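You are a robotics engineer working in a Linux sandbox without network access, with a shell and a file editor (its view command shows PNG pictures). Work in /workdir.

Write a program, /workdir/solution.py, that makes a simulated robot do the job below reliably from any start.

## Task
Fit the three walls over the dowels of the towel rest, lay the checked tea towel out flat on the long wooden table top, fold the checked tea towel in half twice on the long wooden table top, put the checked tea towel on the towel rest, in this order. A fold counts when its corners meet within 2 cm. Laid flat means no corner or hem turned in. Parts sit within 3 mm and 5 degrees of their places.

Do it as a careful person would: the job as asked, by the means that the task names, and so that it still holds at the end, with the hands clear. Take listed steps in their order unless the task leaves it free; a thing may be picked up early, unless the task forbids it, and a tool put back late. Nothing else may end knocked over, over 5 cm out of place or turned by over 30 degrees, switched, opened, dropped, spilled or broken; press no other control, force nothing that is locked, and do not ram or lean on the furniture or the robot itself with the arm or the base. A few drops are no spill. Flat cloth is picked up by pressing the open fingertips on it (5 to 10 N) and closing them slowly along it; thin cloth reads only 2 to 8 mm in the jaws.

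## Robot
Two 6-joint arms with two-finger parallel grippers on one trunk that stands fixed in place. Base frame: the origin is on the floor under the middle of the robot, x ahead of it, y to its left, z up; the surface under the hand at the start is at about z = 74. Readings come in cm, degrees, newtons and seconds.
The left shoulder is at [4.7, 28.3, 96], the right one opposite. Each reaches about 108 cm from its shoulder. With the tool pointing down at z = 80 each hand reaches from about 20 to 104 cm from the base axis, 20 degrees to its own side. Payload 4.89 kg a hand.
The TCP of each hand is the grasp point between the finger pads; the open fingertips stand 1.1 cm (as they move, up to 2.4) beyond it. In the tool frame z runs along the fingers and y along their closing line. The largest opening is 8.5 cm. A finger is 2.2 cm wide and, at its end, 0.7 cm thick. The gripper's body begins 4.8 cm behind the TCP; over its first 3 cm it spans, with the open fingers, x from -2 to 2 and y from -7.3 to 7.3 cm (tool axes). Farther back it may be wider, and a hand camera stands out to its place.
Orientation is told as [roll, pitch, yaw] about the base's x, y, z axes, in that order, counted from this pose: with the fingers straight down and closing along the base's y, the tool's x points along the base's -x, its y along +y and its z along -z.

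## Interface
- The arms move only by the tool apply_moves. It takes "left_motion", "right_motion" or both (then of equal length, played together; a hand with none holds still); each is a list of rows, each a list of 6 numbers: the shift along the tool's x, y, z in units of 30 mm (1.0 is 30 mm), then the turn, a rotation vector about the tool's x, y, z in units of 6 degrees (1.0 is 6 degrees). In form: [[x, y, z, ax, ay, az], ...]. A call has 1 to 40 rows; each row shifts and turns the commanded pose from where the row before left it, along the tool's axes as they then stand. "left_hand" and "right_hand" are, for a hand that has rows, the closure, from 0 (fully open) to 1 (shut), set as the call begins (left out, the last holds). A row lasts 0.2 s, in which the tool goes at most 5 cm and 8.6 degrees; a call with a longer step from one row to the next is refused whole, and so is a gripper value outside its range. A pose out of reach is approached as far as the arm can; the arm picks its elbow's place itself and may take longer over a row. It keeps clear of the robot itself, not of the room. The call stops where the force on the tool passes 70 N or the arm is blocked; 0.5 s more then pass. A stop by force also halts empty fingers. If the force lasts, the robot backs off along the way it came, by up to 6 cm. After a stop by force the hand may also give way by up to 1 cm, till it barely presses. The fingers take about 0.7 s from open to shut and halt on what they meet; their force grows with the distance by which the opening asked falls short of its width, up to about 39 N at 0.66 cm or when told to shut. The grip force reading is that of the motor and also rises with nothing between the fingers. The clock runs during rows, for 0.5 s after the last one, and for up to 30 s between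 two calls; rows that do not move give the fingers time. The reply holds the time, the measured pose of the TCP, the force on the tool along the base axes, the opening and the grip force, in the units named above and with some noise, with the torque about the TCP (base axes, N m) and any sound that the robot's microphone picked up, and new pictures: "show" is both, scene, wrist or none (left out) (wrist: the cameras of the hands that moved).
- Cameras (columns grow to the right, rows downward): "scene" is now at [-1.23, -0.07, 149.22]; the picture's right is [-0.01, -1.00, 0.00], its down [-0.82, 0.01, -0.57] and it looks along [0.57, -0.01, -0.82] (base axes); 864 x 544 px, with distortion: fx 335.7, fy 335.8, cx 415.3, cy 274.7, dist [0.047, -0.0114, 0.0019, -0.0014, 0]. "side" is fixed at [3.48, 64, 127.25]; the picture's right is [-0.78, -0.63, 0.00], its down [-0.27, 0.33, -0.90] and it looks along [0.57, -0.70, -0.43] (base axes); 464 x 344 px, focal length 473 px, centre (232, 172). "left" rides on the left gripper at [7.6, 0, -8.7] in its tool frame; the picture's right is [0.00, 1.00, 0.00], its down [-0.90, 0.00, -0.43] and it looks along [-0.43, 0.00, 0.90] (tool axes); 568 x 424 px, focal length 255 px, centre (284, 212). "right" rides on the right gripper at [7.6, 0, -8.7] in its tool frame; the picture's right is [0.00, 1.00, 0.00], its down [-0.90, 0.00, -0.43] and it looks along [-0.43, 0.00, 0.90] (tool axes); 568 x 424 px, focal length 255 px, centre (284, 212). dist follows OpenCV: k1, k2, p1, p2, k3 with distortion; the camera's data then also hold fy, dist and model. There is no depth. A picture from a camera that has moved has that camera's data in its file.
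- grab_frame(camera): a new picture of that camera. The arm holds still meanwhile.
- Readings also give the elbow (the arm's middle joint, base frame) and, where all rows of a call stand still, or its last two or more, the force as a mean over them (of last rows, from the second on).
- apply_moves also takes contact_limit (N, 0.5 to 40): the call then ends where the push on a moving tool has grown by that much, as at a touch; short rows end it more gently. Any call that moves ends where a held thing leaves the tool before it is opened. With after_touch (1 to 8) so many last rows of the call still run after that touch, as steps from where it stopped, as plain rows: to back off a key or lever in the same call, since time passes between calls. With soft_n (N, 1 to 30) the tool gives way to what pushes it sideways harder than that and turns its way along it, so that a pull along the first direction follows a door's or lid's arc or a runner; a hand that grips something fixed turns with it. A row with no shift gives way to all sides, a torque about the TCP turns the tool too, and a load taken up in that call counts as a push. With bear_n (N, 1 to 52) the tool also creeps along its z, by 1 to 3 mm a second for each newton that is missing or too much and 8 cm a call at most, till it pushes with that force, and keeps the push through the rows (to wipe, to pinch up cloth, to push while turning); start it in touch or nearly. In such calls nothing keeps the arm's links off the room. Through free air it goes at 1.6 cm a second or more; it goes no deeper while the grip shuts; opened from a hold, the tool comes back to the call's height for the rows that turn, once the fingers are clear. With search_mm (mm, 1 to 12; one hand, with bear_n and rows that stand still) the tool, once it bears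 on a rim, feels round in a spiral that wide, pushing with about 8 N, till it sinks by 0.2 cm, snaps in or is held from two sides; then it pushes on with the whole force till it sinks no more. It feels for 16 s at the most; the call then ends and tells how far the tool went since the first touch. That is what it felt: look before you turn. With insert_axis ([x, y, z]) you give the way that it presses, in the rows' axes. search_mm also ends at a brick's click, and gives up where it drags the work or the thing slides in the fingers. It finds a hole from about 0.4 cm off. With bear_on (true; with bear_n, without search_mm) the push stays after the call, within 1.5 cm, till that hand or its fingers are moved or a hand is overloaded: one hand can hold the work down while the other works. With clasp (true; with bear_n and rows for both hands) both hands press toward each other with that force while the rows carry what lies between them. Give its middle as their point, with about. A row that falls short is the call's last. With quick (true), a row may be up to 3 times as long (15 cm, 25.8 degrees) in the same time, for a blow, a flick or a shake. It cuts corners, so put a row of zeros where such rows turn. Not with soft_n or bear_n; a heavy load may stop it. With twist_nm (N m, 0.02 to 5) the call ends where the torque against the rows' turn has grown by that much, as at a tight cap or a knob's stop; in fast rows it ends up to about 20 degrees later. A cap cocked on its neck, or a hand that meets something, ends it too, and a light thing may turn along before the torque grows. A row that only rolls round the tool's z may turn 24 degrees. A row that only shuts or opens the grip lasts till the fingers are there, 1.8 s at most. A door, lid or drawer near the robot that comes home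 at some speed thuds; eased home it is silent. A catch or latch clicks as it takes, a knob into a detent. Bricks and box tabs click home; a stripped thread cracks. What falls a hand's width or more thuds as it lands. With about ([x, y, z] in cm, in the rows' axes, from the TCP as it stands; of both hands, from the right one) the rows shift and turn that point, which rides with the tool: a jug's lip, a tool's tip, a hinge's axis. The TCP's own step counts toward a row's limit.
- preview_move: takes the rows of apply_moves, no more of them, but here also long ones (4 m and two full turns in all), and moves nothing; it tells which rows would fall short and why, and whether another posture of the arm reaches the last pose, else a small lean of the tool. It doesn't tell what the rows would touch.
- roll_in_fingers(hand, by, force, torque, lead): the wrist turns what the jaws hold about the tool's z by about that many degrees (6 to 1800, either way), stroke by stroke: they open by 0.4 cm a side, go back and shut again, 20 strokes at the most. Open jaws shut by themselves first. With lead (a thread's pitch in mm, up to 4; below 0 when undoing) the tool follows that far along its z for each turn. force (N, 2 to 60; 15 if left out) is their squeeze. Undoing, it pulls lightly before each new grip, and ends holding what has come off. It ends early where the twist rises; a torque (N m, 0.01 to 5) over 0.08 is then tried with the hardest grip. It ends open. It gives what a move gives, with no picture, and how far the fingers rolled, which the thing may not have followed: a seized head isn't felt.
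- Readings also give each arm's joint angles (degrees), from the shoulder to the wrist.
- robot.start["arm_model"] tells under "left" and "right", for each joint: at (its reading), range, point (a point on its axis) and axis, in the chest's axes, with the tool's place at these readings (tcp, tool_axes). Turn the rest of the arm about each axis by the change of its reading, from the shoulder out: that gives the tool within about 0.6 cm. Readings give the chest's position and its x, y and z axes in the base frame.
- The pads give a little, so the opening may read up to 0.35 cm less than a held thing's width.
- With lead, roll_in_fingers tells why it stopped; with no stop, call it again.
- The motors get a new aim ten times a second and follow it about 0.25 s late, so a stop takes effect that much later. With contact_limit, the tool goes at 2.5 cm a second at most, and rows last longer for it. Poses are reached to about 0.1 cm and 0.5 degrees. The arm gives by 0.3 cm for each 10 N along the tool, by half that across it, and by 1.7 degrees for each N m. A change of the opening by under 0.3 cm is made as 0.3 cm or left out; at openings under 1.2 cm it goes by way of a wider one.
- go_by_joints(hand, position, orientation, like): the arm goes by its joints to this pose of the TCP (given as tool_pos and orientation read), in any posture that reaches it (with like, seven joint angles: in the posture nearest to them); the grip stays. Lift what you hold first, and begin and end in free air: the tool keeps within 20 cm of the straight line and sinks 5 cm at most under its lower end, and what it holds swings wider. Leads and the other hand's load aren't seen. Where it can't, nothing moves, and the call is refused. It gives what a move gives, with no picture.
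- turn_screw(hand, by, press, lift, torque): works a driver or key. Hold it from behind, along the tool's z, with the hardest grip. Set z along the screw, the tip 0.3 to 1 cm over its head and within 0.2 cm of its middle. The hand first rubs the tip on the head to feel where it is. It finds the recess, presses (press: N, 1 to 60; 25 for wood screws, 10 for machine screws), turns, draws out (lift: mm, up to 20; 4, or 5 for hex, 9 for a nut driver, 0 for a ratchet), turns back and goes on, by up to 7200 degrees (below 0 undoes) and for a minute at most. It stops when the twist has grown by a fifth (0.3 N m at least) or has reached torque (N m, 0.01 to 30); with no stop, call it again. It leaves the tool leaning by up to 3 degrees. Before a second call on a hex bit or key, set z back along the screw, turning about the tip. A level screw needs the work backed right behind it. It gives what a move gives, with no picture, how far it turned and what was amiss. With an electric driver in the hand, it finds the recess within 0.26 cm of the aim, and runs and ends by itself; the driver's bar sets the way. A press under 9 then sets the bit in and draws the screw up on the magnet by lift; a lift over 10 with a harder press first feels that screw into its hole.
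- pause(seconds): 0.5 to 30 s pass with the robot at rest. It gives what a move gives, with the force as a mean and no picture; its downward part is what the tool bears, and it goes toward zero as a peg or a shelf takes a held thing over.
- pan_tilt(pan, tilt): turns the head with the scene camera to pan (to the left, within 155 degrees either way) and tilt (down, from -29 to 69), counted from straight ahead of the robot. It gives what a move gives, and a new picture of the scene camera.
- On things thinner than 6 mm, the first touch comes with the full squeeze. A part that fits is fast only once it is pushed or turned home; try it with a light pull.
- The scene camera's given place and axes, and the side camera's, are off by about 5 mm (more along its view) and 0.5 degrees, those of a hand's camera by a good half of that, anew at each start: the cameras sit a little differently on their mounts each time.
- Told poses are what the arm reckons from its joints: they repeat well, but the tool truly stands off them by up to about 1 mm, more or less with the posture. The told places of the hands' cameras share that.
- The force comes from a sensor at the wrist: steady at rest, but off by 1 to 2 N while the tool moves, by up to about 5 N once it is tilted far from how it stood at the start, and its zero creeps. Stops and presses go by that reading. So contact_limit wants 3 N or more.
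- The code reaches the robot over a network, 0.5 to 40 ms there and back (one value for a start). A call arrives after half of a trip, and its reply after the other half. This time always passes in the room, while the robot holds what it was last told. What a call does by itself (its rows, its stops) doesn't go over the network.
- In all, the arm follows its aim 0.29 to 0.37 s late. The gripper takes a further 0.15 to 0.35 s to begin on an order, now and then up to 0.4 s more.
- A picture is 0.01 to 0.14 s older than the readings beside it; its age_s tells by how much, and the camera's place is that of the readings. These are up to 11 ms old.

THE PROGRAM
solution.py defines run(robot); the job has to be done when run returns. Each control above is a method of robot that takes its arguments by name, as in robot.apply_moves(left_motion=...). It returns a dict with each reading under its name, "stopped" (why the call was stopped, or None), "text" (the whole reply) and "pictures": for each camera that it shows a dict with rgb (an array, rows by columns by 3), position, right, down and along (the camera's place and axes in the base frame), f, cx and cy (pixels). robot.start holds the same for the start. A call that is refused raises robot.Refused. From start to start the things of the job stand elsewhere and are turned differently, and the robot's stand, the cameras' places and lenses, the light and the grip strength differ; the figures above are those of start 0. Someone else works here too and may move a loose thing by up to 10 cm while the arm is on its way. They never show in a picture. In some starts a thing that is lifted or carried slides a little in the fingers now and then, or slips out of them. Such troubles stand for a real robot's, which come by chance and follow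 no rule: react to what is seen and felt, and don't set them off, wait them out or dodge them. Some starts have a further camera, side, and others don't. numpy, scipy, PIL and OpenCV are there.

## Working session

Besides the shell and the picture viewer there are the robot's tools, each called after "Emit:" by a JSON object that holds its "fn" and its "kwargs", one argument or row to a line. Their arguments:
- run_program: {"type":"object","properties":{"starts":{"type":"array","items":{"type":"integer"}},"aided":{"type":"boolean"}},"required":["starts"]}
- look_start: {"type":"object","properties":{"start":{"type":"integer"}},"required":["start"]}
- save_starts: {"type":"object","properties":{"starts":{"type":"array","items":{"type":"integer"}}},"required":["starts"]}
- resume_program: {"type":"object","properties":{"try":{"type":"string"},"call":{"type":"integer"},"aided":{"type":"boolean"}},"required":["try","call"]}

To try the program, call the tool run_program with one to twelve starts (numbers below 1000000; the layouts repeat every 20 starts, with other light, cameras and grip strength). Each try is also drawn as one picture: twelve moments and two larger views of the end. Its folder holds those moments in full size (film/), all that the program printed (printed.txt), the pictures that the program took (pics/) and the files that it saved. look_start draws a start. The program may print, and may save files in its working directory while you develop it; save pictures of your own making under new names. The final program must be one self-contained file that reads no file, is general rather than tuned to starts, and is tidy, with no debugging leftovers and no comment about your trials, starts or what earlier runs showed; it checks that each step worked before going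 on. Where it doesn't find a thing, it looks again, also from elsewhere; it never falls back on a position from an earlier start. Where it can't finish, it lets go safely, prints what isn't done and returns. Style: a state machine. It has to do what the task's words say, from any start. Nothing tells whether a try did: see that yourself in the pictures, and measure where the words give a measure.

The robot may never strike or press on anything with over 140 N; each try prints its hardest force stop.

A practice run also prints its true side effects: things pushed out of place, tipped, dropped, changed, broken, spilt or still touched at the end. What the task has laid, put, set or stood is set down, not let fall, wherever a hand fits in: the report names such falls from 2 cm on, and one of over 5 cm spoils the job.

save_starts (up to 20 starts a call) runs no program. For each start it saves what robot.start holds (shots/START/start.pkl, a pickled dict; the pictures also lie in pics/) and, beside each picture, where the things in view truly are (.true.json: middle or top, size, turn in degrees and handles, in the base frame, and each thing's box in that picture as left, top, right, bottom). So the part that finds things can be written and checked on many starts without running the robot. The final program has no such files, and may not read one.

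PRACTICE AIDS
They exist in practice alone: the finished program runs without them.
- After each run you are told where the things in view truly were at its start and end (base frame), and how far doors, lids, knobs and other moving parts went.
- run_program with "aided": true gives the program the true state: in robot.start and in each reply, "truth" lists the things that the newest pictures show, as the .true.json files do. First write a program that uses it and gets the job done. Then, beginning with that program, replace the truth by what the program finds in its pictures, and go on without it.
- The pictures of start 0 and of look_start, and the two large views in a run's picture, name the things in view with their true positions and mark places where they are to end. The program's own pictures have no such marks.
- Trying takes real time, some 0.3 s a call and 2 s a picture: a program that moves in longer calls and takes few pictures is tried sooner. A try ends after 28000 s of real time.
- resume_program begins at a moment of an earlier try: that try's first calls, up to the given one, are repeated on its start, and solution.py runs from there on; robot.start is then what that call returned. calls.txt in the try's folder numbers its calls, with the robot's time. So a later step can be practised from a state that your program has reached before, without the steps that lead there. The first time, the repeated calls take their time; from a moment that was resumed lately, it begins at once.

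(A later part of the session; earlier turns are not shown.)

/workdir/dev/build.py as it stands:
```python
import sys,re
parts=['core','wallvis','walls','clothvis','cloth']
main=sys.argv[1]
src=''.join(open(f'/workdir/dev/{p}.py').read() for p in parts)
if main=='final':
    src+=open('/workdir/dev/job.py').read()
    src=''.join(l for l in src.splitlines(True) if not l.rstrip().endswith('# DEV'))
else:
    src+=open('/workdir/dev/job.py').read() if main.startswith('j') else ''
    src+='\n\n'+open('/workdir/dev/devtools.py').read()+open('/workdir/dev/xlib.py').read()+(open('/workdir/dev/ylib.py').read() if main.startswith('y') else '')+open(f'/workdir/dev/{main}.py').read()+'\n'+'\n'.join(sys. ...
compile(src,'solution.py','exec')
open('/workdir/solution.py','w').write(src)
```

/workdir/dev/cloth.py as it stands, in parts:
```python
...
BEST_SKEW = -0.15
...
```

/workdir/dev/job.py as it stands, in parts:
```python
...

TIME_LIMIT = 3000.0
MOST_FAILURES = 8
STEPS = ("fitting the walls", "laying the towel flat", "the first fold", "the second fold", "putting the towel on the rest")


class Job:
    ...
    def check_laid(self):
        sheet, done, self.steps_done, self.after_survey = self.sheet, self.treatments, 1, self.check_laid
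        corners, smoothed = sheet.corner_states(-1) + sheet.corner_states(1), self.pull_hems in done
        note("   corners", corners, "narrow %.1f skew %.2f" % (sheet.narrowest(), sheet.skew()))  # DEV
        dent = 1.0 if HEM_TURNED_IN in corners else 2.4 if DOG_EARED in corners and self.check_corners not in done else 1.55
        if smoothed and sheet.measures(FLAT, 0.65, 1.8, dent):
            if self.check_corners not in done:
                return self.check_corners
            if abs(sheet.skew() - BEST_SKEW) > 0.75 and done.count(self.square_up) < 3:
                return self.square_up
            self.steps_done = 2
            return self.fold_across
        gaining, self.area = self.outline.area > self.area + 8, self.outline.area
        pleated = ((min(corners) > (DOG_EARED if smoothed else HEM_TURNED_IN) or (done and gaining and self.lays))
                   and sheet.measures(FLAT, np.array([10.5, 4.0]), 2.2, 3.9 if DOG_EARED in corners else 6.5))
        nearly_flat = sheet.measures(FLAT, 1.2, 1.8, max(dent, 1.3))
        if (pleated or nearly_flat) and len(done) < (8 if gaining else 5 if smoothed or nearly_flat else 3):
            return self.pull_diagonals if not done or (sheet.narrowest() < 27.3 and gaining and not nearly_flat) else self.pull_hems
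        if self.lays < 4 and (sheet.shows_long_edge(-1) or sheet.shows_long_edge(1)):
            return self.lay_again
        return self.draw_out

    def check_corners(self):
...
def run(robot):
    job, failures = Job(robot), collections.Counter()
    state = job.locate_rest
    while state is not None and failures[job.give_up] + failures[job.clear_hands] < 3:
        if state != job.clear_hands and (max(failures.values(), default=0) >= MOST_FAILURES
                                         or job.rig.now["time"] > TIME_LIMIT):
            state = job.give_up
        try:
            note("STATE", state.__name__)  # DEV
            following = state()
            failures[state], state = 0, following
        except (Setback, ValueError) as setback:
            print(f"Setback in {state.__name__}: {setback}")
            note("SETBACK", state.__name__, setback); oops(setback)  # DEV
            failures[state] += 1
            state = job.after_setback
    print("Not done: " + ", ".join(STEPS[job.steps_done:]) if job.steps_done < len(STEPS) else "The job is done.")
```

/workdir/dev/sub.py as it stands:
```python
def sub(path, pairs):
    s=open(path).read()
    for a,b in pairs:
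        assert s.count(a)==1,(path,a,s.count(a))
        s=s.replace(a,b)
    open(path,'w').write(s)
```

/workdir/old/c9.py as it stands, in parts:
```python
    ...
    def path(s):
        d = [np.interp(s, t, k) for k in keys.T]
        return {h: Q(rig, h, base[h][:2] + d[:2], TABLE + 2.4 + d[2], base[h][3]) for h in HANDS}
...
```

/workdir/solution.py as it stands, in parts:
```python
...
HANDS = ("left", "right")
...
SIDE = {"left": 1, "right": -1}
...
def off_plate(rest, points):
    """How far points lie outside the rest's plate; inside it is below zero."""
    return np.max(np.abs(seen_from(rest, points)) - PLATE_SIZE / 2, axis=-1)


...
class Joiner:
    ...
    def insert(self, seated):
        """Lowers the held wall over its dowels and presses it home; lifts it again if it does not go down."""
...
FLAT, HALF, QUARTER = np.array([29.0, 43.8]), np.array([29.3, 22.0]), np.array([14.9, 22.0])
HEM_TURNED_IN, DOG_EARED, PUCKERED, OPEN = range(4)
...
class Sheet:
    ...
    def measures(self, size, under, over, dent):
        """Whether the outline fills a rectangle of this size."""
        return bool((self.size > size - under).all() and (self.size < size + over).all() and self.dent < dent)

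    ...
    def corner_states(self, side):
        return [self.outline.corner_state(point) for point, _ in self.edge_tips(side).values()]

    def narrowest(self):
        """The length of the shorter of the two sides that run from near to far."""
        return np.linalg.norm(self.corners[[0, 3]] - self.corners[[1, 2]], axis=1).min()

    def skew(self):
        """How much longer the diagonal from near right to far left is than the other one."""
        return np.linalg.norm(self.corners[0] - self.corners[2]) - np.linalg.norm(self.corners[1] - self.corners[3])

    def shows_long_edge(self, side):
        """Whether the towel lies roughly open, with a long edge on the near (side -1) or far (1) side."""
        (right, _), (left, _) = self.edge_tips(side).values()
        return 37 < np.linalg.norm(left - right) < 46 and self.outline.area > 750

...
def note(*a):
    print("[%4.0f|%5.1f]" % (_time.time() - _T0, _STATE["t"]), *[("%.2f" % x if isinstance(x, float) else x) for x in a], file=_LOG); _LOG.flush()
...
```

```bash
cd /workdir; sed -n 300,570p dev/cloth.py; cat dev/clothvis.py
```

```text
        self.last_seen = end + [12, 0]
        return span

    def open_out(self, outline):
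        """Takes the upper flap of the doubled towel by its long edge and lays the towel out from it."""
        right, left = outline.tip([0, -1]), outline.tip([0, 1])
        along = unit(left[0] - right[0])
        outward, centre = -across(along), (left[0] + right[0]) / 2
        side = np.sign(outline.grid_turn(centre + 9 * outward, 6.0, bearing(along)))
        flap = outline.tip(outward - 0.2 * side * along, (outline.points - centre) @ along * -side > -2)
        note("   flap", outline.grid_turn(centre + 9 * outward, 6.0, bearing(along)), flap, (flap[0] - centre) @ outward)  # DEV
        if (flap[0] - centre) @ outward < 14:
            raise Setback("the towel shows no free flap")
        corners = {"left": left, "right": flap} if side > 0 else {"left": flap, "right": right}
        yaws = self.take_corners({hand: (*corners[hand], -135 * SIDE[hand]) for hand in HANDS})
        self.lay_out(1, yaws, TOWEL[0], TOWEL[1] - 1.0, 2.0, ((3, 3), (0, 0.4)))
        self.let_go(HANDS, 5.5)

    def lay_out(self, way, yaws, width, drop, ahead, last, lean=(0.0, 0.0)):
        """Hangs the towel taut by the long edge that the hands hold, shakes it and lays it out, away from the robot
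        (way 1) or toward it (-1), leaving room for what will lie ahead of the hands. Returns their goal and span."""
        near = max(self.edge + 1, 27) if way > 0 else max(self.edge + 5, 33.5)
        far = np.clip(min(self.far + 1, 86), near + TOWEL[1] + 6, near + TOWEL[1] + 12)
        start, hem = (near, far)[::way]
        end, direction = np.array([hem - way * ahead, self.middle[1]]), np.array([way, 0.0])
        drag = abs(end[0] - start) - drop
        here = (self.rig.tip("left") + self.rig.tip("right"))[:2] / 2
        over = np.array([self.drag_lane() + 2, self.middle[1]])
        self.carry([np.append((here + over) / 2, TABLE + 20), np.append(over, TABLE + drop + 5)], 90, yaws,
                   min(self.span() - 1.5, 39), 16.0)
        span = self.stretch(width) - 0.4
        self.shake(HANDS, 6.0)
        self.carry([self.hang_point(end, direction, drop, drag)], 90, yaws, span, 12.0)
        self.lay(end, direction, drop, 90, yaws, span, drag, last, lean)
        self.last_seen, self.trailing = np.array([hem - way * TOWEL[1] / 2, end[1]]), -way
        return end, span

    def lay_again(self, sheet, side):
        """Lays the towel out anew from a long edge. The strip beyond the fingers is set down pointing ahead;
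        the ridge by which the towel was held stays behind it as a pleat."""
        direction = np.array([side, 0.0])
        yaws, ahead = {hand: -90.0 * SIDE[hand] for hand in HANDS}, lean_toward(direction, 45)
        self.take_hem(sheet, side)
        end, span = self.lay_out(side, yaws, TOWEL[0] - 1.3, TOWEL[1] - 7.0, 6.0, ((7, 9), (0, 5)), ahead)
        for forward, height in ((-2.3, 1.7), (1.5, 1.4)):
            self.carry([np.append(end + forward * direction, TABLE + height)], 90, yaws, span, 6.0, ahead)
        sideview("down", self.rig)  # DEV
        self.let_go(HANDS, 2.0, -2.5 * direction)

    def turn_over(self, sheet, side):
        """Lays the towel out from a long edge with its other face up, so that what was curled under stands up.
        The strip beyond the fingers stays turned over."""
        self.take_hem(sheet, side)
        self.lay_out(-side, {hand: -90.0 * SIDE[hand] for hand in HANDS}, TOWEL[0] - 1.3, TOWEL[1] - 7.0, 2.0,
                     ((3, 3), (0, 0.6)))
        self.let_go(HANDS, 3.0)

    def pull_apart(self, sheet, sides, length, beyond, drift=(0.0, 0.0)):
        """Draws two corners (hand -> near or far side) apart under the fingertips, this far beyond their due
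        distance, and both of them along by a drift in the sheet's frame. A deep pleat comes so near to the long
        hem that the fingertips keep to the hem's very edge, lest they pin the pleat down."""
        rig, turn, deep = self.rig, sheet.frame[2], sheet.narrowest() < DEEP_PLEAT
        inward = {hand: turn - SIDE[hand] * (90 + 45 * sides[hand]) for hand in HANDS}
        yaws = {hand: turn - 90 * SIDE[hand] if deep else wrap(inward[hand], 180) for hand in HANDS}
        corners = {hand: sheet.edge_tips(sides[hand])[hand][0] for hand in HANDS}
        leans = {hand: rig.cramped_lean(hand, corners[hand]) for hand in HANDS}
        rig.travel({hand: pose_at(corners[hand], TABLE + 12, yaws[hand], leans[hand]) for hand in HANDS},
                   **jaws(HANDS, FULL_OPENING))
        spots = {}
        for hand in HANDS:
            corners[hand], _, close = self.corner_close_by(hand, corners[hand], inward[hand], 5.5)
            spots[hand] = corners[hand] + 2.3 * heading(inward[hand])
            if deep:
                corners[hand] = close.hems_meet(corners[hand], inward[hand])[0]
                spots[hand] = placed([*corners[hand], turn], [-0.7 * sides[hand], -2.8 * SIDE[hand]])
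        line = corners["left"] - corners["right"]
        pull = (max(length - np.linalg.norm(line), 0) + beyond) / 2 * unit(line)
        drift = placed([0, 0, turn], drift)
        drift[1] += np.clip(3.0 - off_plate(self.rest, corners["right"] + drift - pull), 0, 4)
        rig.glide({hand: [pose_at(spots[hand], TABLE + height, yaws[hand], leans[hand]) for height in (6, 1)]
                   for hand in HANDS}, 10.0, **jaws(HANDS, 0.5))
        self.press(HANDS, STROKE)
        rig.move({hand: shifted(rig.pose(hand), drift + SIDE[hand] * pull) for hand in HANDS}, 2.5, bear_n=STROKE)
        note("   smoothed", float(length - np.linalg.norm(line)), rig.force("left"), rig.force("right"))  # DEV
        rig.move({hand: [raised(rig.pose(hand), by) for by in (1, 9)] for hand in HANDS}, (5.0, 12.0))

    def pull_diagonals(self, sheet):
        """Opens pleats across the towel; the fingertips slide on over the corners and press them flat."""
        self.pull_apart(sheet, {"left": -1, "right": 1}, np.linalg.norm(TOWEL), 2.0)
        self.pull_apart(Sheet(self.survey()), {"left": 1, "right": -1}, np.linalg.norm(TOWEL), 0.4)

    def pull_hems(self, sheet):
        """Takes the slack out of both long hems."""
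        for side in (-self.trailing, self.trailing):
            self.pull_apart(sheet, {"left": side, "right": side}, TOWEL[0], 1.5, (1.5 * side, 0))

    def square_up(self, sheet):
        """Stretches the shorter diagonal until it matches the other."""
        excess = sheet.skew() - BEST_SKEW
        side = -1 if excess > 0 else 1
        self.pull_apart(sheet, {"left": side, "right": -side}, 0, min(0.5 + 0.72 * abs(excess), 2.6))

    def worst_curl(self, sheet):
        """Looks at each corner from outside, where a tip that is raised or turned in falls short of its hems."""
        rig, curls = self.rig, []
        for side in (-1, 1):
            corners = {hand: point for hand, (point, _) in sheet.edge_tips(side).items()}
            rig.travel({hand: pose_at(point + [1 + side, 3 * SIDE[hand]], TABLE + 7, -90 * SIDE[hand],
                                      rig.cramped_lean(hand, point)) for hand, point in corners.items()},
                       **jaws(HANDS, FULL_OPENING))
            for hand, point in corners.items():
                inward = sheet.frame[2] - SIDE[hand] * (90 + 45 * side)
                tip, _, close = self.corner_close_by(hand, point, inward, rows=ABOVE_PALM)
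                due, inward = close.hems_meet(tip, inward)
                curls.append(Curl((tip - due) @ heading(inward), hand, side, due, inward, sheet.outline.is_blunt(point)))
        note("   curls", [round(float(curl.short), 2) for curl in curls], [int(curl.blunt) for curl in curls])  # DEV
        return max(curls, key=lambda curl: curl.short)

    def unbend(self, curl):
        """Grips a tip that stands up by its faces, bends it the other way by turning the corner over like a page,
        and lays it back with the hand leant so that it is not bent up again."""
        rig, hand, inward = self.rig, curl.hand, heading(curl.inward)
        hinge = curl.due + 1.75 * inward
        yaw = wrap(curl.inward + 90, 180, rig.azimuth(hand, hinge) - 30 * SIDE[hand])
        upright, leant = rig.cramped_lean(hand, hinge), lean_toward(inward, 32)
        if rig.cramped_lean(hand, hinge - 13 * inward).any():
            leant = lean_toward([0, -SIDE[hand]], 40) + upright

        def way(*points):
            return {hand: [pose_at(hinge + inside * inward, TABLE + height, yaw, lean) for inside, height, lean in points]}

        rig.travel({hand: way((0, 8, upright))[hand][0]}, **jaws([hand], 4.5))
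        rig.glide(way((0, 0.45, upright)), 10.0)
        rig.hold([hand], **jaws([hand], 0))
        report("   flap w %.2f" % rig.opening(hand), rig, hand)  # DEV
        if self.holds(hand):
            rig.glide(way((1, 3, upright), (5, 4, upright), (8, 1.5, upright), (9, 0.6, upright)), 8.0)
            rig.glide(way((8, 2.5, upright), (5, 5, leant), (1.5, 3.5, leant)), 8.0)
            rig.hold([hand], **jaws([hand], 2.5))
            rig.glide(way((-1.5, 7.5, leant), (-2, 12, upright)), 8.0)
        else:
            self.let_go([hand], 4.5)

    # ---- folding

    def check_unmoved(self, hand, sheet):
        """Looks whether the towel under a hand still lies as it was surveyed."""
        close = Outline(self.rig.look(hand, ABOVE_FINGERS), self.rig.tip(hand), 30, TABLE + 0.5)
        sketch("unmoved", close, self.rig)  # DEV
        if not close.agrees_with(sheet.outline):
            raise Setback("the towel is not where it was seen")

    def fold_across(self, sheet):
        """Pinches up the middles of both long edges, so that the halves hang together, and lays them down."""
        rig = self.rig
        near, far = sheet.on_middle_line([-1, 0]), sheet.on_middle_line([1, 0])
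        line = bearing(far - near)
        tips = {"right": pose_at(near + 0.9 * heading(line), TABLE, line),
                "left": pose_at(far - 0.9 * heading(line), TABLE, line)}
        rig.travel({hand: raised(tip, 10) for hand, tip in tips.items()}, **jaws(HANDS, FULL_OPENING))
        for hand in HANDS:
            self.check_unmoved(hand, sheet)
        if self.pinch(tips, 4.4, steps=2):
            raise Setback("the middle of the towel did not come into the fingers")
        yaws, span, drop = {hand: 0.0 for hand in HANDS}, max(self.span(), TOWEL[1] - 2.1), TOWEL[0] / 2 - 2.3
        end, direction = self.middle - [0, TOWEL[0] / 2 - 3], np.array([0, -1.0])
        self.carry([np.append((near + far) / 2, TABLE + 0.6 * drop), self.hang_point(end, direction, drop, drag=9)],
                   0, yaws, span, 9.0)
        self.lay(end, direction, drop, 0, yaws, span, 9, ((3, 3), (0, 0.6)))
        self.let_go(HANDS, 3.0, 1.5 * direction)
        self.last_seen = end + [0, 9]

    def take_ridge(self, sheet, closed_end, open_end, ridge):
        """Pinches a line across the layers at its closed end and raises that, so that they stand together as a
        tent; then grips the tent from both sides near its open end and brings the line level."""
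        rig = self.rig
        inward, line = unit(closed_end - open_end), bearing(open_end - closed_end)
        yaws = {"right": line, "left": line - 180}
        pivot = np.append(open_end + 0.5 * inward, TABLE + ridge.height)
        length = np.linalg.norm(closed_end - open_end) - 0.5 - ridge.shortening

        def on_ridge(hand, along, below, slope):
            out, up = np.append(inward, 0), np.array([0, 0, 1.0])
            cos, sin = heading(slope)
            point = pivot + along * (cos * out + sin * up) + below * (sin * out - cos * up)
            return pose_at(point, point[2], yaws[hand], lean_toward(inward, slope))

        grip = pose_at(closed_end + placed([0, 0, line], ridge.pinch_at), TABLE + ridge.thickness, line)
        rig.travel({"right": raised(grip, 10), "left": on_ridge("left", 1.0, -9, ridge.slope)},
                   **jaws(["right"], FULL_OPENING))
        self.check_unmoved("right", sheet)
        if ridge is MIDDLE_RIDGE:
            self.pinch_both_layers(grip)
        elif self.pinch({"right": grip}, 4.5, steps=2):
            raise Setback("the crease did not come into the fingers")
        rig.glide({"right": [on_ridge("right", length, ridge.depths["right"], slope)
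                             for slope in np.linspace(10, ridge.slope, 5)]}, 10.0)
        self.check_hold(["right"])
        rig.glide({"left": [on_ridge("left", ridge.along, below, ridge.slope) for below in (-4, ridge.depths["left"])]},
                  8.0, **jaws(["left"], ridge.opening))
        report("   tent", rig, "left")  # DEV
        for width in (2.5, 0):
            rig.hold(["left"], **jaws(["left"], width))
        note("   squeezed", rig.opening("left"), rig.now["left_grasp_force"])  # DEV
        self.check_hold()
        rig.glide({hand: [raised(on_ridge(hand, along, ridge.depths[hand], slope),
                                 length * (heading(ridge.slope)[1] - heading(slope)[1]))
                          for slope in np.linspace(ridge.slope, 0, 6)[1:]]
                   for hand, along in (("right", length), ("left", ridge.along))}, 10.0)

    def pinch_both_layers(self, grip):
        """Humps a crease at its very edge, where its layers cannot part, and shuts on the hump at the grip."""
        rig, hands, inward = self.rig, ["right"], heading(grip[3])
        for outside in (1.7, 1.3, 0.9):
            edge = shifted(grip, -outside * inward)
            rig.glide({"right": [raised(edge, 2), raised(edge, 0.8)]}, 14.0, **jaws(hands, 4.5))
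            self.press(hands, PRESS)
            for width in (3.0, 1.4):
                self.squeeze(hands, width)
            rig.move({"right": raised(rig.pose("right"), 0.6)}, 5.0, **jaws(hands, 2.6))
            rig.move({"right": shifted(rig.pose("right"), outside * inward)}, 5.0)
            rig.hold(hands, **jaws(hands, 0))
            rig.move({"right": raised(rig.pose("right"), 2)}, 8.0)
            note("   pinched", [("right", rig.opening("right"), rig.now["right_grasp_force"])])  # DEV
            if rig.opening("right") > SURE_GRIP:
                return
        raise Setback("the crease did not come into the fingers")

    def fold_along(self, sheet):
        """Lifts the doubled towel along its middle and lays it down toward the robot."""
        self.take_ridge(sheet, sheet.on_side([0, -1]), sheet.on_side([0, 1]), MIDDLE_RIDGE)
        yaws, span, drop = {"right": 90.0, "left": -90.0}, self.span(), TOWEL[1] / 2 - 2.2
        end, direction = self.quarter_place, np.array([-1.0, 0])
        self.carry([self.hang_point(end - 5 * direction, direction, drop)], 90, yaws, span, 9.0)
        self.lay(end - 5 * direction, direction, drop, 90, yaws, span, last=((3, 3), (0, 1.2)))
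        for back, speed in ((4, 9.0), (0, 5.0)):
            self.carry([np.append(end - back * direction, TABLE + 1.2)], 90, yaws, span, speed, lean_toward(-direction, 45))
        self.let_go(HANDS, 1.5, 2.5 * direction)
        self.last_seen = end + [6, 0]

    def move_quarter(self, sheet, goal, level, over_wall=False):
        """Takes the folded towel by its last crease and lays it down with its middle in the frame goal."""
        turn, reach = sheet.frame[2], sheet.size[1] / 2 - 2
        closed_end, open_end = (sheet.on_side([-1, 0], side * reach) + placed([0, 0, turn], [0.5, -2 * side])
                                for side in (1, -1))
        self.take_ridge(sheet, closed_end, open_end, CREASE_RIDGE)
        span, start = self.span(), (self.rig.tip("left") + self.rig.tip("right"))[:2] / 2
        self.carry([np.append(start + 12 * heading(turn), TABLE + 20)], turn + 90,
                   {hand: turn - 90 * SIDE[hand] for hand in HANDS}, span, 9.0)
        turn = goal[2]
        yaws, away = {hand: turn - 90 * SIDE[hand] for hand in HANDS}, heading(turn)
        end = placed(goal, [-5.0, (CREASE_RIDGE.pinch_at[0] - CREASE_RIDGE.along - 0.5) / 2])
        back, low = (20.7, 14.2) if over_wall else (19.3, 12.8)
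        way = [np.append(end + back * away, level + height) for back, height in
               ((back + 0.3, 18.8), (back, low), (back - 7.5, low - 2.9), (6, 2.8), (4, 1.3), (0, 1.3))]
        self.carry(way[:1], turn + 90, yaws, span, 12.0)
        self.rig.hold(HANDS, 3)
        report("   over", self.rig, "right")  # DEV
        self.carry(way[1:-1], turn + 90, yaws, span, 9.0, lean_toward(away, 22))
        self.carry(way[-1:], turn + 90, yaws, span, 5.0, lean_toward(away, 22))
        self.let_go(HANDS, 3.5, -1.5 * away)
        self.last_seen = goal[:2]

    def even_up(self, sheet):
        """Lets the folded towel hang from its crease once more, which brings its layers level."""
        self.move_quarter(sheet, np.append(self.quarter_place + [5, 1], 0), TABLE)

    def put_on_rest(self, sheet):
        turn = wrap(self.rest[2] + 90, 180)
        self.move_quarter(sheet, np.append(placed(self.rest, [0, -0.8]), turn), PLATE_TOP,
                          over_wall=across(heading(self.rest[2])) @ heading(turn) > 0)


# ---------------------------------------------------------------- seeing the towel

TOWEL = np.array([44.5, 29.6])
# The outlines (along x, along y) of the towel when flat, folded once and folded twice.
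FLAT, HALF, QUARTER = np.array([29.0, 43.8]), np.array([29.3, 22.0]), np.array([14.9, 22.0])
HEM_TURNED_IN, DOG_EARED, PUCKERED, OPEN = range(4)


class Outline:
    """The towel as a view shows it on a level: the largest patch of red squares and the lines between them."""

    def __init__(self, view, middle, size, z=TABLE + 0.3):
        self.plan = plan = Plan(view, middle, size, 0.2, z)
        table = table_tints(Plan(view, view.on_level([view.middle], z)[0], 100, 1.0, z))
        red, yellow, bright = tints(plan.rgb, 0.7)
        squares = (bright > 2.8) & (red - yellow - table[0] + table[1] > 0.48)
        if np.percentile(view.rgb[..., 1], 60) > 248:  # overexposure turns the squares pink and eats into them
            squares |= (plan.rgb[..., 0] > 245) & (red - yellow > 0.13)
            squares = ndimage.binary_dilation(squares, np.ones((3, 3)))
        self.red = plan.opened(plan.seen & squares, 0.6)
        labels, count = ndimage.label(cv2.dilate(self.red.astype(np.uint8), plan.disc(2.2)))
        patch = labels == 1 + np.argmax(ndimage.sum(self.red, labels, range(1, max(count, 1) + 1)))
        self.mask = ndimage.binary_fill_holes(plan.closed(self.red & patch, 2.2))
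        self.points = plan.place(np.argwhere(self.mask)[:, ::-1])
        self.area = len(self.points) * plan.step ** 2
        self.whole = not (patch & ~ndimage.binary_erosion(plan.seen)).any()

    def tip(self, outward, among=None):
        """The point that lies farthest in a direction, and the direction from it into the cloth."""
        points = self.points if among is None else self.points[among]
        if not len(points):
            raise Setback("the towel is not where it was seen")
        reach = points @ unit(outward)
        point = points[reach > reach.max() - 0.15].mean(0)
        around = self.points[np.linalg.norm(self.points - point, axis=1) < 4.5]
        return point, bearing(around.mean(0) - point)

    def around(self, point, radius):
        return np.linalg.norm(self.points - point, axis=1) < radius

    def covers(self, points):
        return self.plan.sample(self.mask, points) > 0.5

    def is_blunt(self, tip):
        return self.around(tip, 4.0).sum() * self.plan.step ** 2 > 17

    def corner_state(self, tip):
        """How a corner lies, by its angle and by the small red square between its hems."""
        labels = ndimage.label(self.red & self.mask)[0][self.mask]
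        nearest = np.argmin(np.linalg.norm(self.points - tip, axis=1) + 99 * (labels == 0))
        square = np.sum(labels == labels[nearest]) * self.plan.step ** 2
        return HEM_TURNED_IN if square > 4.8 else DOG_EARED if self.is_blunt(tip) else PUCKERED if square < 1.8 else OPEN

    def hems_meet(self, tip, inward):
        """Where the two hems that run into a corner would meet, and the direction from there into the cloth."""
        inward += self.grid_turn(tip, 8.0, inward + 45)
        frame = np.append(tip, inward - 45)
        local = seen_from(frame, self.points[self.around(tip, 10.0)])
        hems = [np.median([local[np.abs(local[:, 1 - axis] - along) < 0.6, axis].min() for along in (2.8, 4.0, 5.2)])
                for axis in range(2)]
        return placed(frame, hems), inward

    def agrees_with(self, earlier):
        """Whether the cloth lies as in an earlier outline, wherever this one shows it."""
        plan = self.plan
        lit = ndimage.binary_erosion(plan.seen & (tints(plan.rgb)[2] > 3.5), plan.disc(2.0))
        return not plan.opened(lit & (self.mask != earlier.covers(plan.places())), 1.6).any()

    def grid_turn(self, point, radius, direction):
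        """The direction of the white lines around a point, against a direction: from -45 to 45."""
        shade = cv2.GaussianBlur(self.red.astype(np.float32), (0, 0), 1.5)
        slope = cv2.Sobel(shade, cv2.CV_32F, 1, 0) + 1j * cv2.Sobel(shade, cv2.CV_32F, 0, 1)
        slope = slope[self.mask][self.around(point, radius)]
        return wrap(np.degrees(np.angle(np.sum(slope ** 4))) / 4 - direction, 90)


class Sheet:
    """The rectangle round an outline. Its own x runs about along the base's, whichever side is longer."""

    def __init__(self, outline):
        self.outline = outline
        turn = wrap(cv2.minAreaRect(outline.points.astype(np.float32))[2], 90)
        local = placed([0, 0, -turn], outline.points)
        low, high = np.percentile(local, [0.5, 99.5], axis=0)
        self.size = (high - low) / 0.99 + outline.plan.step
        self.frame = np.append(placed([0, 0, turn], (low + high) / 2), turn)
        self.tips = [outline.tip(placed([0, 0, turn], quadrant)) for quadrant in QUADRANTS]
        self.corners = np.array([point for point, _ in self.tips])
        depth = ndimage.distance_transform_edt(~outline.mask) * outline.plan.step
        ends = QUADRANTS * self.size / 2
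        self.dent = max(outline.plan.sample(depth, placed(self.frame, np.linspace(a, b, 40))).max()
                        for a, b in zip(ends, np.roll(ends, 1, axis=0)))

    def measures(self, size, under, over, dent):
        """Whether the outline fills a rectangle of this size."""
        return bool((self.size > size - under).all() and (self.size < size + over).all() and self.dent < dent)

    def edge_tips(self, side):
        """The corners of the near (side -1) or far (1) edge, for each hand the one on its side."""
        return {"right": self.tips[0 if side < 0 else 1], "left": self.tips[3 if side < 0 else 2]}

    def corner_states(self, side):
        return [self.outline.corner_state(point) for point, _ in self.edge_tips(side).values()]

    def narrowest(self):
        """The length of the shorter of the two sides that run from near to far."""
        return np.linalg.norm(self.corners[[0, 3]] - self.corners[[1, 2]], axis=1).min()

    def skew(self):
        """How much longer the diagonal from near right to far left is than the other one."""
        return np.linalg.norm(self.corners[0] - self.corners[2]) - np.linalg.norm(self.corners[1] - self.corners[3])

    def shows_long_edge(self, side):
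        """Whether the towel lies roughly open, with a long edge on the near (side -1) or far (1) side."""
        (right, _), (left, _) = self.edge_tips(side).values()
        return 37 < np.linalg.norm(left - right) < 46 and self.outline.area > 750

    def on_side(self, outward, along=0.0):
        """The point of the outline on one side (a unit vector in the sheet's frame), this far from its middle."""
        local = placed([0, 0, -self.frame[2]], self.outline.points - self.frame[:2])
        strip = np.abs(local @ across(outward) - along) < 1.5
        return placed(self.frame, np.max(local[strip] @ outward) * np.asarray(outward) + along * across(outward))

    def on_middle_line(self, outward):
        """The point where the white line nearest to the middle of a side runs into that side."""
        end = self.on_side(outward)
        inward = -placed([0, 0, self.frame[2]], outward)
        offsets = np.arange(-2.4, 2.41, 0.1)
        grid = end + np.linspace(0.6, 4.5, 14)[:, None, None] * inward + offsets[:, None] * across(inward)
        redness = ndimage.uniform_filter1d(self.outline.plan.sample(self.outline.red, grid).mean(0), 9)
        return end + offsets[np.argmin(redness)] * across(inward)
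```

```bash
cd /workdir; cat dev/core.py; cat dev/mockj.py; nproc
```

```text
"""Fit the walls of the towel rest, lay the tea towel out, fold it twice and put it on the rest.

Lengths are in cm and angles in degrees, in the base frame. A hand's pose is
[x, y, z, yaw, lean_x, lean_y]: the tool points down, is turned by yaw about the vertical and is
then leant by the horizontal rotation vector (lean_x, lean_y).
"""
import collections
import itertools

import cv2
import numpy as np
from scipy import ndimage
from scipy.optimize import least_squares
from scipy.spatial.transform import Rotation

TABLE = 74.0
TRAVEL_LEVEL = TABLE + 20.0
HANDS = ("left", "right")
TOOL_DOWN = np.diag([-1.0, 1.0, -1.0])
CAMERA_IN_TOOL = np.array([7.6, 0.0, -8.7])
FULL_OPENING = 8.5
FINGERTIP = 2.4
FINGER_THICKNESS = 1.3
ABOVE_FINGERS, ABOVE_PALM = 243, 370
QUADRANTS = np.array([[-1, -1], [1, -1], [1, 1], [-1, 1]])
SIDE = {"left": 1, "right": -1}
PARKING = {"left": np.array([42, 50, TABLE + 32, 0, 0, 0]), "right": np.array([42, -32, TABLE + 32, 0, 0, 0])}
RIGHT_ASIDE = np.array([48, -66, TABLE + 32, 0, 0, 0])


class Setback(Exception):
    """A step did not go as planned; the state machine looks again and decides anew."""


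# ---------------------------------------------------------------- geometry

def heading(angle):
    return np.array([np.cos(np.radians(angle)), np.sin(np.radians(angle))])


def bearing(vector):
    return float(np.degrees(np.arctan2(vector[1], vector[0])))


def unit(vector):
    return np.asarray(vector, float) / max(np.linalg.norm(vector), 1e-9)


def across(vector):
    return np.array([-vector[1], vector[0]], float)


def wrap(angle, period=360.0, near=0.0):
    return (angle - near + period / 2) % period - period / 2 + near


def placed(frame, local):
    """Points given in a frame (x, y, turn) on the table, in the base frame."""
    axis = heading(frame[2])
    return np.asarray(frame[:2]) + np.asarray(local, float) @ np.array([axis, across(axis)])


def seen_from(frame, points):
    """Points given in the base frame, in a frame (x, y, turn) on the table."""
    return placed([0, 0, -frame[2]], np.asarray(points)[..., :2] - frame[:2])


def pose_at(xy, z, yaw=0.0, lean=(0.0, 0.0)):
    return np.array([xy[0], xy[1], z, yaw, lean[0], lean[1]], float)


def raised(pose, by):
    return pose + np.array([0, 0, by, 0, 0, 0])


def shifted(pose, by):
    return pose + np.array([by[0], by[1], 0, 0, 0, 0])


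def tool_axes(pose):
    turn = Rotation.from_rotvec([pose[4], pose[5], 0], degrees=True) * Rotation.from_euler("z", pose[3], degrees=True)
    return turn.as_matrix() @ TOOL_DOWN


def advanced(pose, by):
    """A pose moved along its fingers."""
    return pose + np.append(by * tool_axes(pose)[:, 2], np.zeros(3))


def lean_toward(direction, angle):
    """The lean that makes the fingers point that many degrees toward a level direction."""
    return -across(unit(direction)) * angle


# ---------------------------------------------------------------- pictures

class View:
    """A picture with its camera; fix is a correction (turn in degrees, shift) in the camera's axes."""

    def __init__(self, picture, fix=np.zeros(6), rows=None):
        self.picture = picture
        self.rgb = np.ascontiguousarray(picture["rgb"][:rows])
        told = np.array([picture["right"], picture["down"], picture["along"]], float).T
        self.axes = told @ Rotation.from_rotvec(fix[:3], degrees=True).as_matrix()
        self.eye = np.asarray(picture["position"], float) + told @ fix[3:]
        self.focal = np.array([picture["f"], picture.get("fy", picture["f"])], float)
        self.middle = np.array([picture["cx"], picture["cy"]], float) - 0.5
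        self.dist = np.array(picture.get("dist", np.zeros(5)), float)

    def project(self, points):
        seen = (np.asarray(points, float) - self.eye) @ self.axes
        x, y = np.moveaxis(seen[..., :2] / np.maximum(seen[..., 2:], 1e-3), -1, 0)
        if self.dist.any():
            k1, k2, p1, p2, k3 = self.dist
            r2 = np.minimum(x * x + y * y, 3.0)
            gain = 1 + r2 * (k1 + r2 * (k2 + r2 * k3))
            x, y = (x * gain + 2 * p1 * x * y + p2 * (r2 + 2 * x * x),
                    y * gain + 2 * p2 * x * y + p1 * (r2 + 2 * y * y))
        return np.stack([x, y], -1) * self.focal + self.middle

    def rays(self, pixels):
        flat = (np.asarray(pixels, float).reshape(-1, 1, 2) - self.middle) / self.focal
        flat = cv2.undistortPoints(flat, np.eye(3), self.dist)[:, 0]
        return np.c_[flat, np.ones(len(flat))] @ self.axes.T

    def on_level(self, pixels, z):
        rays = self.rays(pixels)
        return (self.eye + rays * ((z - self.eye[2]) / rays[:, 2:]))[:, :2]


class Plan:
    """What a view shows on the level z, drawn from above: columns run along x, rows along y."""

    def __init__(self, view, middle, size, step, z):
        self.view, self.step, self.z = view, step, z
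        count = np.round(np.broadcast_to(size, 2) / step).astype(int)
        self.origin = np.asarray(middle[:2], float) - (count - 1) * step / 2
        x, y = np.meshgrid(*(self.origin[i] + step * np.arange(count[i]) for i in range(2)))
        self.pixels = view.project(np.dstack([x, y, np.full_like(x, z)])).astype(np.float32)
        self.rgb = self.draw(view.rgb.astype(np.float32))
        self.seen = self.draw(np.ones(view.rgb.shape[:2], np.float32)) > 0.99

    def draw(self, image):
        return cv2.remap(image, self.pixels[..., 0], self.pixels[..., 1], cv2.INTER_LINEAR)

    def place(self, cells):
        return self.origin + self.step * np.asarray(cells, float)

    def places(self):
        return self.place(np.dstack(np.indices(self.seen.shape)[::-1]))

    def cell(self, points):
        return (np.asarray(points, float) - self.origin) / self.step

    def sample(self, image, points):
        cells = self.cell(points)
        return ndimage.map_coordinates(image.astype(np.float32), [cells[..., 1], cells[..., 0]], order=1)

    def disc(self, diameter):
        width = int(diameter / self.step) // 2 * 2 + 1
        return cv2.getStructuringElement(cv2.MORPH_ELLIPSE, (width, width))

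    def opened(self, mask, diameter):
        return cv2.morphologyEx(mask.astype(np.uint8), cv2.MORPH_OPEN, self.disc(diameter)) > 0

    def closed(self, mask, diameter):
        return cv2.morphologyEx(mask.astype(np.uint8), cv2.MORPH_CLOSE, self.disc(diameter)) > 0


def tints(rgb, blur=1.0):
    """Redness, yellowness and brightness; the first two do not change in a shadow."""
    logs = np.log(cv2.GaussianBlur(rgb.astype(np.float32), (0, 0), blur) + 4.0)
    return logs[..., 0] - logs[..., 1], logs[..., 1] - logs[..., 2], logs.mean(-1)


def table_tints(plan):
    """The tints of the bare table top, as the commonest warm and pale colour in a plan."""
    red, yellow, bright = tints(plan.rgb)
    warm = plan.seen & (yellow > 0.13) & (red < 0.3) & (bright > 4.3)
    if warm.sum() < 50:
        return 0.17, 0.3, 5.0
    return tuple(float(np.median(t[warm])) for t in (red, yellow, bright))


# ---------------------------------------------------------------- the robot

class Rig:
    """The two arms and the cameras, moved by poses in the base frame."""

    def __init__(self, robot):
        self.robot = robot
        self.now = robot.start
        self.yaw = {hand: 0.0 for hand in HANDS}
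        self.fix = {camera: np.zeros(6) for camera in HANDS + ("scene",)}
        chest = np.array(robot.start["chest position"], float)
        self.base = {hand: chest + robot.start["arm_model"][hand]["point"][0] for hand in HANDS}

    def pose(self, hand):
        turn = Rotation.from_euler("xyz", self.now[hand + "_orientation"], degrees=True)
        up = turn.apply([0, 0, 1.0])
        lean = across(unit(up[:2])) * np.degrees(np.arccos(np.clip(up[2], -1, 1)))
        level = Rotation.from_rotvec([-lean[0], -lean[1], 0], degrees=True) * turn
        yaw = wrap(bearing(level.apply([1.0, 0, 0])), near=self.yaw[hand])
        return pose_at(self.now[hand + "_tool_pos"], self.now[hand + "_tool_pos"][2], yaw, lean)

    def opening(self, hand):
        return self.now[hand + "_grip_width"]

    def force(self, hand):
        return np.array(self.now[hand + "_ft_force"], float)

    def azimuth(self, hand, point):
        """The direction of the arm's plane when its wrist is over a point."""
        offset = np.asarray(point[:2]) - self.base[hand][:2]
        return bearing(offset) + SIDE[hand] * np.degrees(np.arcsin(min(13.4 / np.linalg.norm(offset), 1.0)))

    def slack(self, hand, pose):
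        """How far a pose lies inside the arm's reach; below zero it is out of reach."""
        fingers = tool_axes(pose)[:, 2]
        wrist = pose[:3] - 24.2 * fingers
        azimuth = self.azimuth(hand, wrist)
        outward = np.append(heading(azimuth), 0)
        last_link = unit(np.cross(fingers, np.append(across(outward), 0)))
        span = wrist - 10.0 * last_link - self.base[hand]
        stretch = np.hypot(span @ outward, span[2])
        return 80.5 - stretch

    def cramped_lean(self, hand, point):
        """The lean that keeps the wrist far enough from the arm's base while the fingers work round a point."""
        inward = self.base[hand][:2] - point
        return lean_toward(inward, np.clip(2.3 * (31.5 - np.linalg.norm(inward)), 0, 25))

    def tip(self, hand):
        """The hand's pose, told for the point where its shut fingertips meet."""
        return advanced(self.pose(hand), FINGERTIP)

    def behind_tip(self, hand, tip):
        """The hand's pose for a pose of its fingertips, leant outward as far as its reach demands."""
        azimuth = self.azimuth(hand, tip)
        for angle in range(0, 60, 2):
            pose = advanced(pose_at(tip, tip[2], np.clip(tip[3], azimuth - 155, azimuth + 155),
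                                    tip[4:] + lean_toward(heading(azimuth), angle)), -FINGERTIP)
            if self.slack(hand, pose) >= 0:
                break
        return pose

    def call(self, control, **arguments):
        try:
            self.now = getattr(self.robot, control)(**arguments)
        except self.robot.Refused as refusal:
            raise Setback(f"a move was refused: {refusal}") from refusal
        for hand in HANDS:
            self.yaw[hand] = self.pose(hand)[3]
        trace(self, control, arguments)  # DEV
        return self.now

    def rows(self, hand, path):
        """The steps in the tool's axes that take a hand through these poses, from where it stands."""
        poses = [self.pose(hand)] + list(path)
        axes = [tool_axes(pose) for pose in poses]
        return [np.r_[axes[i].T @ (poses[i + 1] - poses[i])[:3] / 3.0,
                      Rotation.from_matrix(axes[i].T @ axes[i + 1]).as_rotvec(degrees=True) / 6.0].tolist()
                for i in range(len(path))]

    def reaches(self, hand, pose):
        """Whether a hand can come down to a pose from above."""
        rows = self.rows(hand, [(self.pose(hand) + raised(pose, 14)) / 2, raised(pose, 14), pose])
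        return "fall short" not in self.robot.preview_move(**{hand + "_motion": rows})["text"]

    def play(self, paths, **options):
        """Runs each hand through its poses, one a row."""
        length = len(next(iter(paths.values())))
        rows = {hand: self.rows(hand, path) for hand, path in paths.items()}
        for first in range(0, length, 40):
            for hand in paths:
                self.yaw[hand] = paths[hand][min(first + 40, length) - 1][3]
            self.call("apply_moves", **{hand + "_motion": rows[hand][first:first + 40] for hand in paths}, **options)
            if self.now["stopped"]:
                break
        return self.now["stopped"]

    def move(self, routes, speed=22.0, **options):
        """Moves the hands together through their waypoints, in straight lines (speed in cm/s)."""
        routes = {hand: np.vstack([self.pose(hand), np.atleast_2d(route)]) for hand, route in routes.items()}
        paths = {hand: [] for hand in routes}
        for leg, pace in enumerate(np.broadcast_to(speed, len(next(iter(routes.values()))) - 1)):
            steps = {hand: route[leg + 1] - route[leg] for hand, route in routes.items()}
            count = int(np.ceil(max(max(np.linalg.norm(step[:3]) / (0.2 * pace), np.linalg.norm(step[3:]) / 8.0, 1)
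                                    for step in steps.values())))
            for hand, step in steps.items():
                paths[hand] += [routes[hand][leg] + step * (i + 1) / count for i in range(count)]
        return self.play(paths, **options)

    def go(self, routes, speed=22.0, **options):
        """A move through free air, which has to arrive."""
        self.move(routes, speed, **options)
        self.check_arrival(routes)

    def glide(self, routes, speed=18.0, **options):
        """Moves the fingertips together through their waypoints, starting and ending gently."""
        routes = {hand: np.vstack([self.tip(hand), np.atleast_2d(route)]) for hand, route in routes.items()}
        legs = np.array([np.diff(route, axis=0) for route in routes.values()])
        times = np.r_[0, np.cumsum(np.maximum(np.linalg.norm(legs[..., :3], axis=-1) / speed,
                                              np.linalg.norm(legs[..., 3:], axis=-1) / 36.0).max(0) + 1e-3)]
        count, excess = int(times[-1] / 0.2) + 3, np.inf
        while excess > 1 and count < 400:
            pace = np.minimum(np.minimum(np.arange(count), np.arange(count)[::-1]) + 1, 3)
            moments = times[-1] * np.cumsum(pace) / pace.sum()
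            paths = {hand: [self.behind_tip(hand, tip) for tip in
                            np.transpose([np.interp(moments, times, column) for column in route.T])]
                     for hand, route in routes.items()}
            steps = np.array([np.diff([self.pose(hand)] + path, axis=0) for hand, path in paths.items()])
            excess = max(np.linalg.norm(steps[..., :3], axis=-1).max() / 4.8,
                         np.linalg.norm(steps[..., 3:], axis=-1).max() / 8.3)
            count = int(count * excess) + 1
        self.play(paths, **options)
        self.check_arrival(paths)

    def travel(self, tips, **options):
        """Rises, crosses and sinks to these poses of the fingertips."""
        routes = {}
        for hand, tip in tips.items():
            here = self.tip(hand)
            level = max(tip[2], min(here[2], TRAVEL_LEVEL))
            routes[hand] = [raised(here, max(min(level, TRAVEL_LEVEL) - here[2], 0)), raised(tip, level - tip[2]), tip]
        self.glide(routes, 22.0, **options)

    def park(self, hand, place=None):
        """Takes an empty hand out of the way."""
        place = PARKING[hand] if place is None else place
        if np.linalg.norm((self.tip(hand) - place)[:3]) > 2:
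            self.travel({hand: place}, **jaws([hand], FULL_OPENING))

    def part(self):
        """Draws hands that work close together apart; the upper one rises the more."""
        gap = self.pose("left") - self.pose("right")
        if np.linalg.norm(gap[:3]) < 24:
            self.move({hand: raised(shifted(self.pose(hand), 8 * SIDE[hand] * unit(gap[:2])),
                                    14 if SIDE[hand] * gap[2] > 0 else 7) for hand in HANDS}, 10.0)

    def check_arrival(self, routes):
        for hand, route in routes.items():
            miss = self.pose(hand) - np.atleast_2d(route)[-1]
            if self.now["stopped"] or np.linalg.norm(miss[:3]) > 1.5 or np.linalg.norm(miss[3:]) > 5:
                note("   short", hand, self.pose(hand), np.atleast_2d(route)[-1])  # DEV
                raise Setback(f"the {hand} hand's move ended early: {self.now['stopped'] or 'out of reach'}")

    def settle(self, hand, pose):
        """Takes up what a move has left of the way."""
        for _ in range(4):
            miss = self.pose(hand) - pose
            if np.linalg.norm(miss[:3]) < 0.06 and np.abs(miss[3:]).max() < 0.22:
                break
            self.move({hand: pose}, speed=5.0)

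    def hold(self, hands, rows=1, **options):
        return self.play({hand: [self.pose(hand)] * rows for hand in hands}, **options)

    def look(self, camera, rows=None):
        return View(self.robot.grab_frame(camera=camera)["pictures"][camera], self.fix[camera], rows)


def jaws(hands, opening):
    """The arguments of a move that set these hands to an opening."""
    return {hand + "_hand": float(np.clip(1 - opening / FULL_OPENING, 0, 1)) for hand in hands}
"""runs the built solution.py's state machine on the mock (walls stubbed), with a painted towel that follows the steps"""
import sys; sys.argv=sys.argv[:1]
exec(open('/workdir/dev/mock.py').read().split("if __name__")[0])
G={}; exec(compile(open('/workdir/solution.py').read(),'solution.py','exec'),G)
m=Mock(0); m.poly=rect((52,20),(22,44),2); m.gridturn=2
J=G['Joiner']; F=G['Folder']
def find_rest(s): s.frame=np.array([59.5,-20.5,-85.]); s.edge=28.
def inspect(s): s.fitted=list(G['SEATS'])
J.find_rest,J.inspect,J.calibrate_camera=find_rest,inspect,lambda s,h:None
flat=rect((52,20),(29,44),2)
for name,poly in (('turn_over',rect((52,20),(20,44),2)),('lay_again',rect((52,20),(24,44),2)),('pull_diagonals',flat),('pull_hems',flat+[[0,0],[0,1.2],[0,1.2],[0,0]]),('square_up',flat),('fold_across',rect((52,12),(29.4,22),2)),('fold_along',rect((53,12),(15,22),2)),('even_up',rect((53,12),(15,22),2)),('put_on_rest',rect((59,-20),(15,22),2))):
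    def wrap_(fn,poly):
        def g(self,*a): fn(self,*a); m.poly=poly
        return g
    setattr(F,name,wrap_(getattr(F,name),poly))
_wc=F.worst_curl; cnt=[0]
def wc(self,sheet):
    c=_wc(self,sheet); cnt[0]+=1
    return c._replace(short=1.5,blunt=True) if cnt[0]<4 else c
F.worst_curl=wc
G['run'](m)
import os
if os.path.exists('/tmp/mock/log.txt'): print(' '.join(l.split(']',1)[1].strip().replace('STATE ','') for l in open('/tmp/mock/log.txt') if any(k in l for k in ('STATE','SETBACK','corners','Error'))))
2
```

```bash
cd /workdir; mkdir -p old/dev_2340; cp dev/{core,wallvis,walls,clothvis,cloth,job}.py old/dev_2340/
python3 - <<'E'
import sys; sys.path.insert(0,'dev')
from sub import sub
sub('dev/cloth.py',[("""        drift[1] += np.clip(3.0 - off_plate(self.rest, corners["right"] + drift - pull), 0, 4)
""","""        nearest = min(corners[hand][0] + drift[0] + SIDE[hand] * pull[0] for hand in HANDS)
        drift[0] += np.clip(max(self.edge + 2, 30.5) - nearest, 0, 5)
        drift[1] += np.clip(3.0 - off_plate(self.rest, corners["right"] + drift - pull), 0, 4)
""")])
sub('dev/job.py',[("TIME_LIMIT = 3000.0","TIME_LIMIT = 1500.0"),
("""STEPS = ("fitting the walls", "laying the towel flat", "the first fold", "the second fold", "putting the towel on the rest")""",
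"""STEPS = ("fitting the walls", "laying the towel flat", "the first fold", "the second fold",
         "putting the towel on the rest")"""),
("""        sheet, done, self.steps_done, self.after_survey = self.sheet, self.treatments, 1, self.check_laid
        corners, smoothed = sheet.corner_states(-1) + sheet.corner_states(1), self.pull_hems in done
        note("   corners", corners, "narrow %.1f skew %.2f" % (sheet.narrowest(), sheet.skew()))  # DEV
        dent = 1.0 if HEM_TURNED_IN in corners else 2.4 if DOG_EARED in corners and self.check_corners not in done else 1.55
        if smoothed and sheet.measures(FLAT, 0.65, 1.8, dent):
            if self.check_corners not in done:
                return self.check_corners
            if abs(sheet.skew() - BEST_SKEW) > 0.75 and done.count(self.square_up) < 3:
                return self.square_up
            self.steps_done = 2
            return self.fold_across
        gaining, self.area = self.outline.area > self.area + 8, self.outline.area
        pleated = ((min(corners) > (DOG_EARED if smoothed else HEM_TURNED_IN) or (done and gaining and self.lays))
                   and sheet.measures(FLAT, np.array([10.5, 4.0]), 2.2, 3.9 if DOG_EARED in corners else 6.5))
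        nearly_flat = sheet.measures(FLAT, 1.2, 1.8, max(dent, 1.3))
        if (pleated or nearly_flat) and len(done) < (8 if gaining else 5 if smoothed or nearly_flat else 3):
            return self.pull_diagonals if not done or (sheet.narrowest() < 27.3 and gaining and not nearly_flat) else self.pull_hems
        if self.lays < 4 and (sheet.shows_long_edge(-1) or sheet.shows_long_edge(1)):
            return self.lay_again
        return self.draw_out
""","""        \"\"\"The towel is folded only once it has its full size, four open corners and equal diagonals.\"\"\"
        self.steps_done, self.after_survey = 1, self.check_laid
        sheet, done = self.sheet, self.treatments
        corners, inspected = sheet.corner_states(-1) + sheet.corner_states(1), self.check_corners in done
        note("   corners", corners, "narrow %.1f skew %.2f" % (sheet.narrowest(), sheet.skew()))  # DEV
        dent = 1.0 if HEM_TURNED_IN in corners else 2.4 if DOG_EARED in corners and not inspected else 1.55
        if self.pull_hems not in done or not sheet.measures(FLAT, 0.65, 1.8, dent):
            return self.remedy(corners, nearly_flat=sheet.measures(FLAT, 1.2, 1.8, max(dent, 1.3)))
        if not inspected:
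            return self.check_corners
        if abs(sheet.skew() - BEST_SKEW) > 0.75 and done.count(self.square_up) < 3:
            return self.square_up
        self.steps_done = 2
        return self.fold_across

    def remedy(self, corners, nearly_flat):
        \"\"\"Pleats are pulled out for as long as that helps; a towel that is worse off is laid out anew.\"\"\"
        sheet, done, smoothed = self.sheet, self.treatments, self.pull_hems in self.treatments
        gaining, self.area = self.outline.area > self.area + 8, self.outline.area
        pleated = ((min(corners) > (DOG_EARED if smoothed else HEM_TURNED_IN) or (done and gaining and self.lays))
                   and sheet.measures(FLAT, np.array([10.5, 4.0]), 2.2, 3.9 if DOG_EARED in corners else 6.5))
        if (pleated or nearly_flat) and len(done) < (8 if gaining else 5 if smoothed or nearly_flat else 3):
            narrow = sheet.narrowest() < 27.3 and gaining and not nearly_flat
            return self.pull_diagonals if narrow or not done else self.pull_hems
        if self.lays < 4 and (sheet.shows_long_edge(-1) or sheet.shows_long_edge(1)):
            return self.lay_again
        return self.draw_out
"""),
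("""    print("Not done: " + ", ".join(STEPS[job.steps_done:]) if job.steps_done < len(STEPS) else "The job is done.")""",
"""    left_over = STEPS[job.steps_done:]
    print("Not done: " + ", ".join(left_over) if left_over else "The job is done.")""")])
E
python3 dev/build.py final; wc -l solution.py; grep -nE "\b(note|report|sketch|snap|sideview|oops|trace|truth|open\(|DEV)\b" solution.py; awk 'length>125{print FILENAME":"FNR": "length}' solution.py; python3 -m pyflakes solution.py 2>&1 | head; time python3 dev/mockj.py 2>&1 | tail -5
python3 - <<'E'
import ast,re,builtins
src=open('/workdir/solution.py').read(); t=ast.parse(src)
names=[n.name for n in ast.walk(t) if isinstance(n,(ast.FunctionDef,ast.ClassDef))]
for n in t.body:
    if isinstance(n,ast.Assign):
        for x in ast.walk(n.targets[0]):
            if isinstance(x,ast.Name): names.append(x.id)
print('unused',[n for n in names if len(re.findall(r'\b'+n+r'\b',src))<2])
import symtable
G={}; exec(compile(src,'s','exec'),G)
def walk(s):
    for y in s.get_symbols():
        if y.is_global() and y.is_referenced() and y.get_name() not in G and not hasattr(builtins,y.get_name()): print('undefined',s.get_name(),y.get_name())
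        if s.get_type()=='function' and y.is_local() and not y.is_referenced() and not any(y.get_name() in [z.get_name() for z in c.get_symbols()] for c in s.get_children()) and y.get_name() not in('_','self','.0'): print('unused local',s.get_name(),y.get_name())
    for c in s.get_children(): walk(c)
walk(symtable.symtable(src,'s','exec'))
E
```

```text
1902 solution.py
solution.py:841: 126
solution.py:943: 127
solution.py:1283: 127
python3.13: No module named pyflakes
The job is done.

unused []
undefined top dowels
unused local __init__ chest
unused local rows axes
unused local play rows
unused local move leg
unused local glide moments
unused local hold rows
unused local jaws opening
unused local ring_response bright
unused local find_held_wall hole_x
unused local misses pegs
unused local read_pegs view
unused local hems_meet local
unused local hems_meet axis
unused local shake swing
unused local let_go away
unused local put_down shift
unused local carry line
unused local carry yaws
unused local carry span
unused local carry lean
unused local carry shares
unused local stretch pull
unused local lay end
unused local lay direction
unused local open_out corners
unused local pull_apart yaws
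unused local pull_apart leans
unused local move_quarter level
unused local move_quarter end
real	0m4.456s
user	0m8.158s
sys	0m0.336s
```

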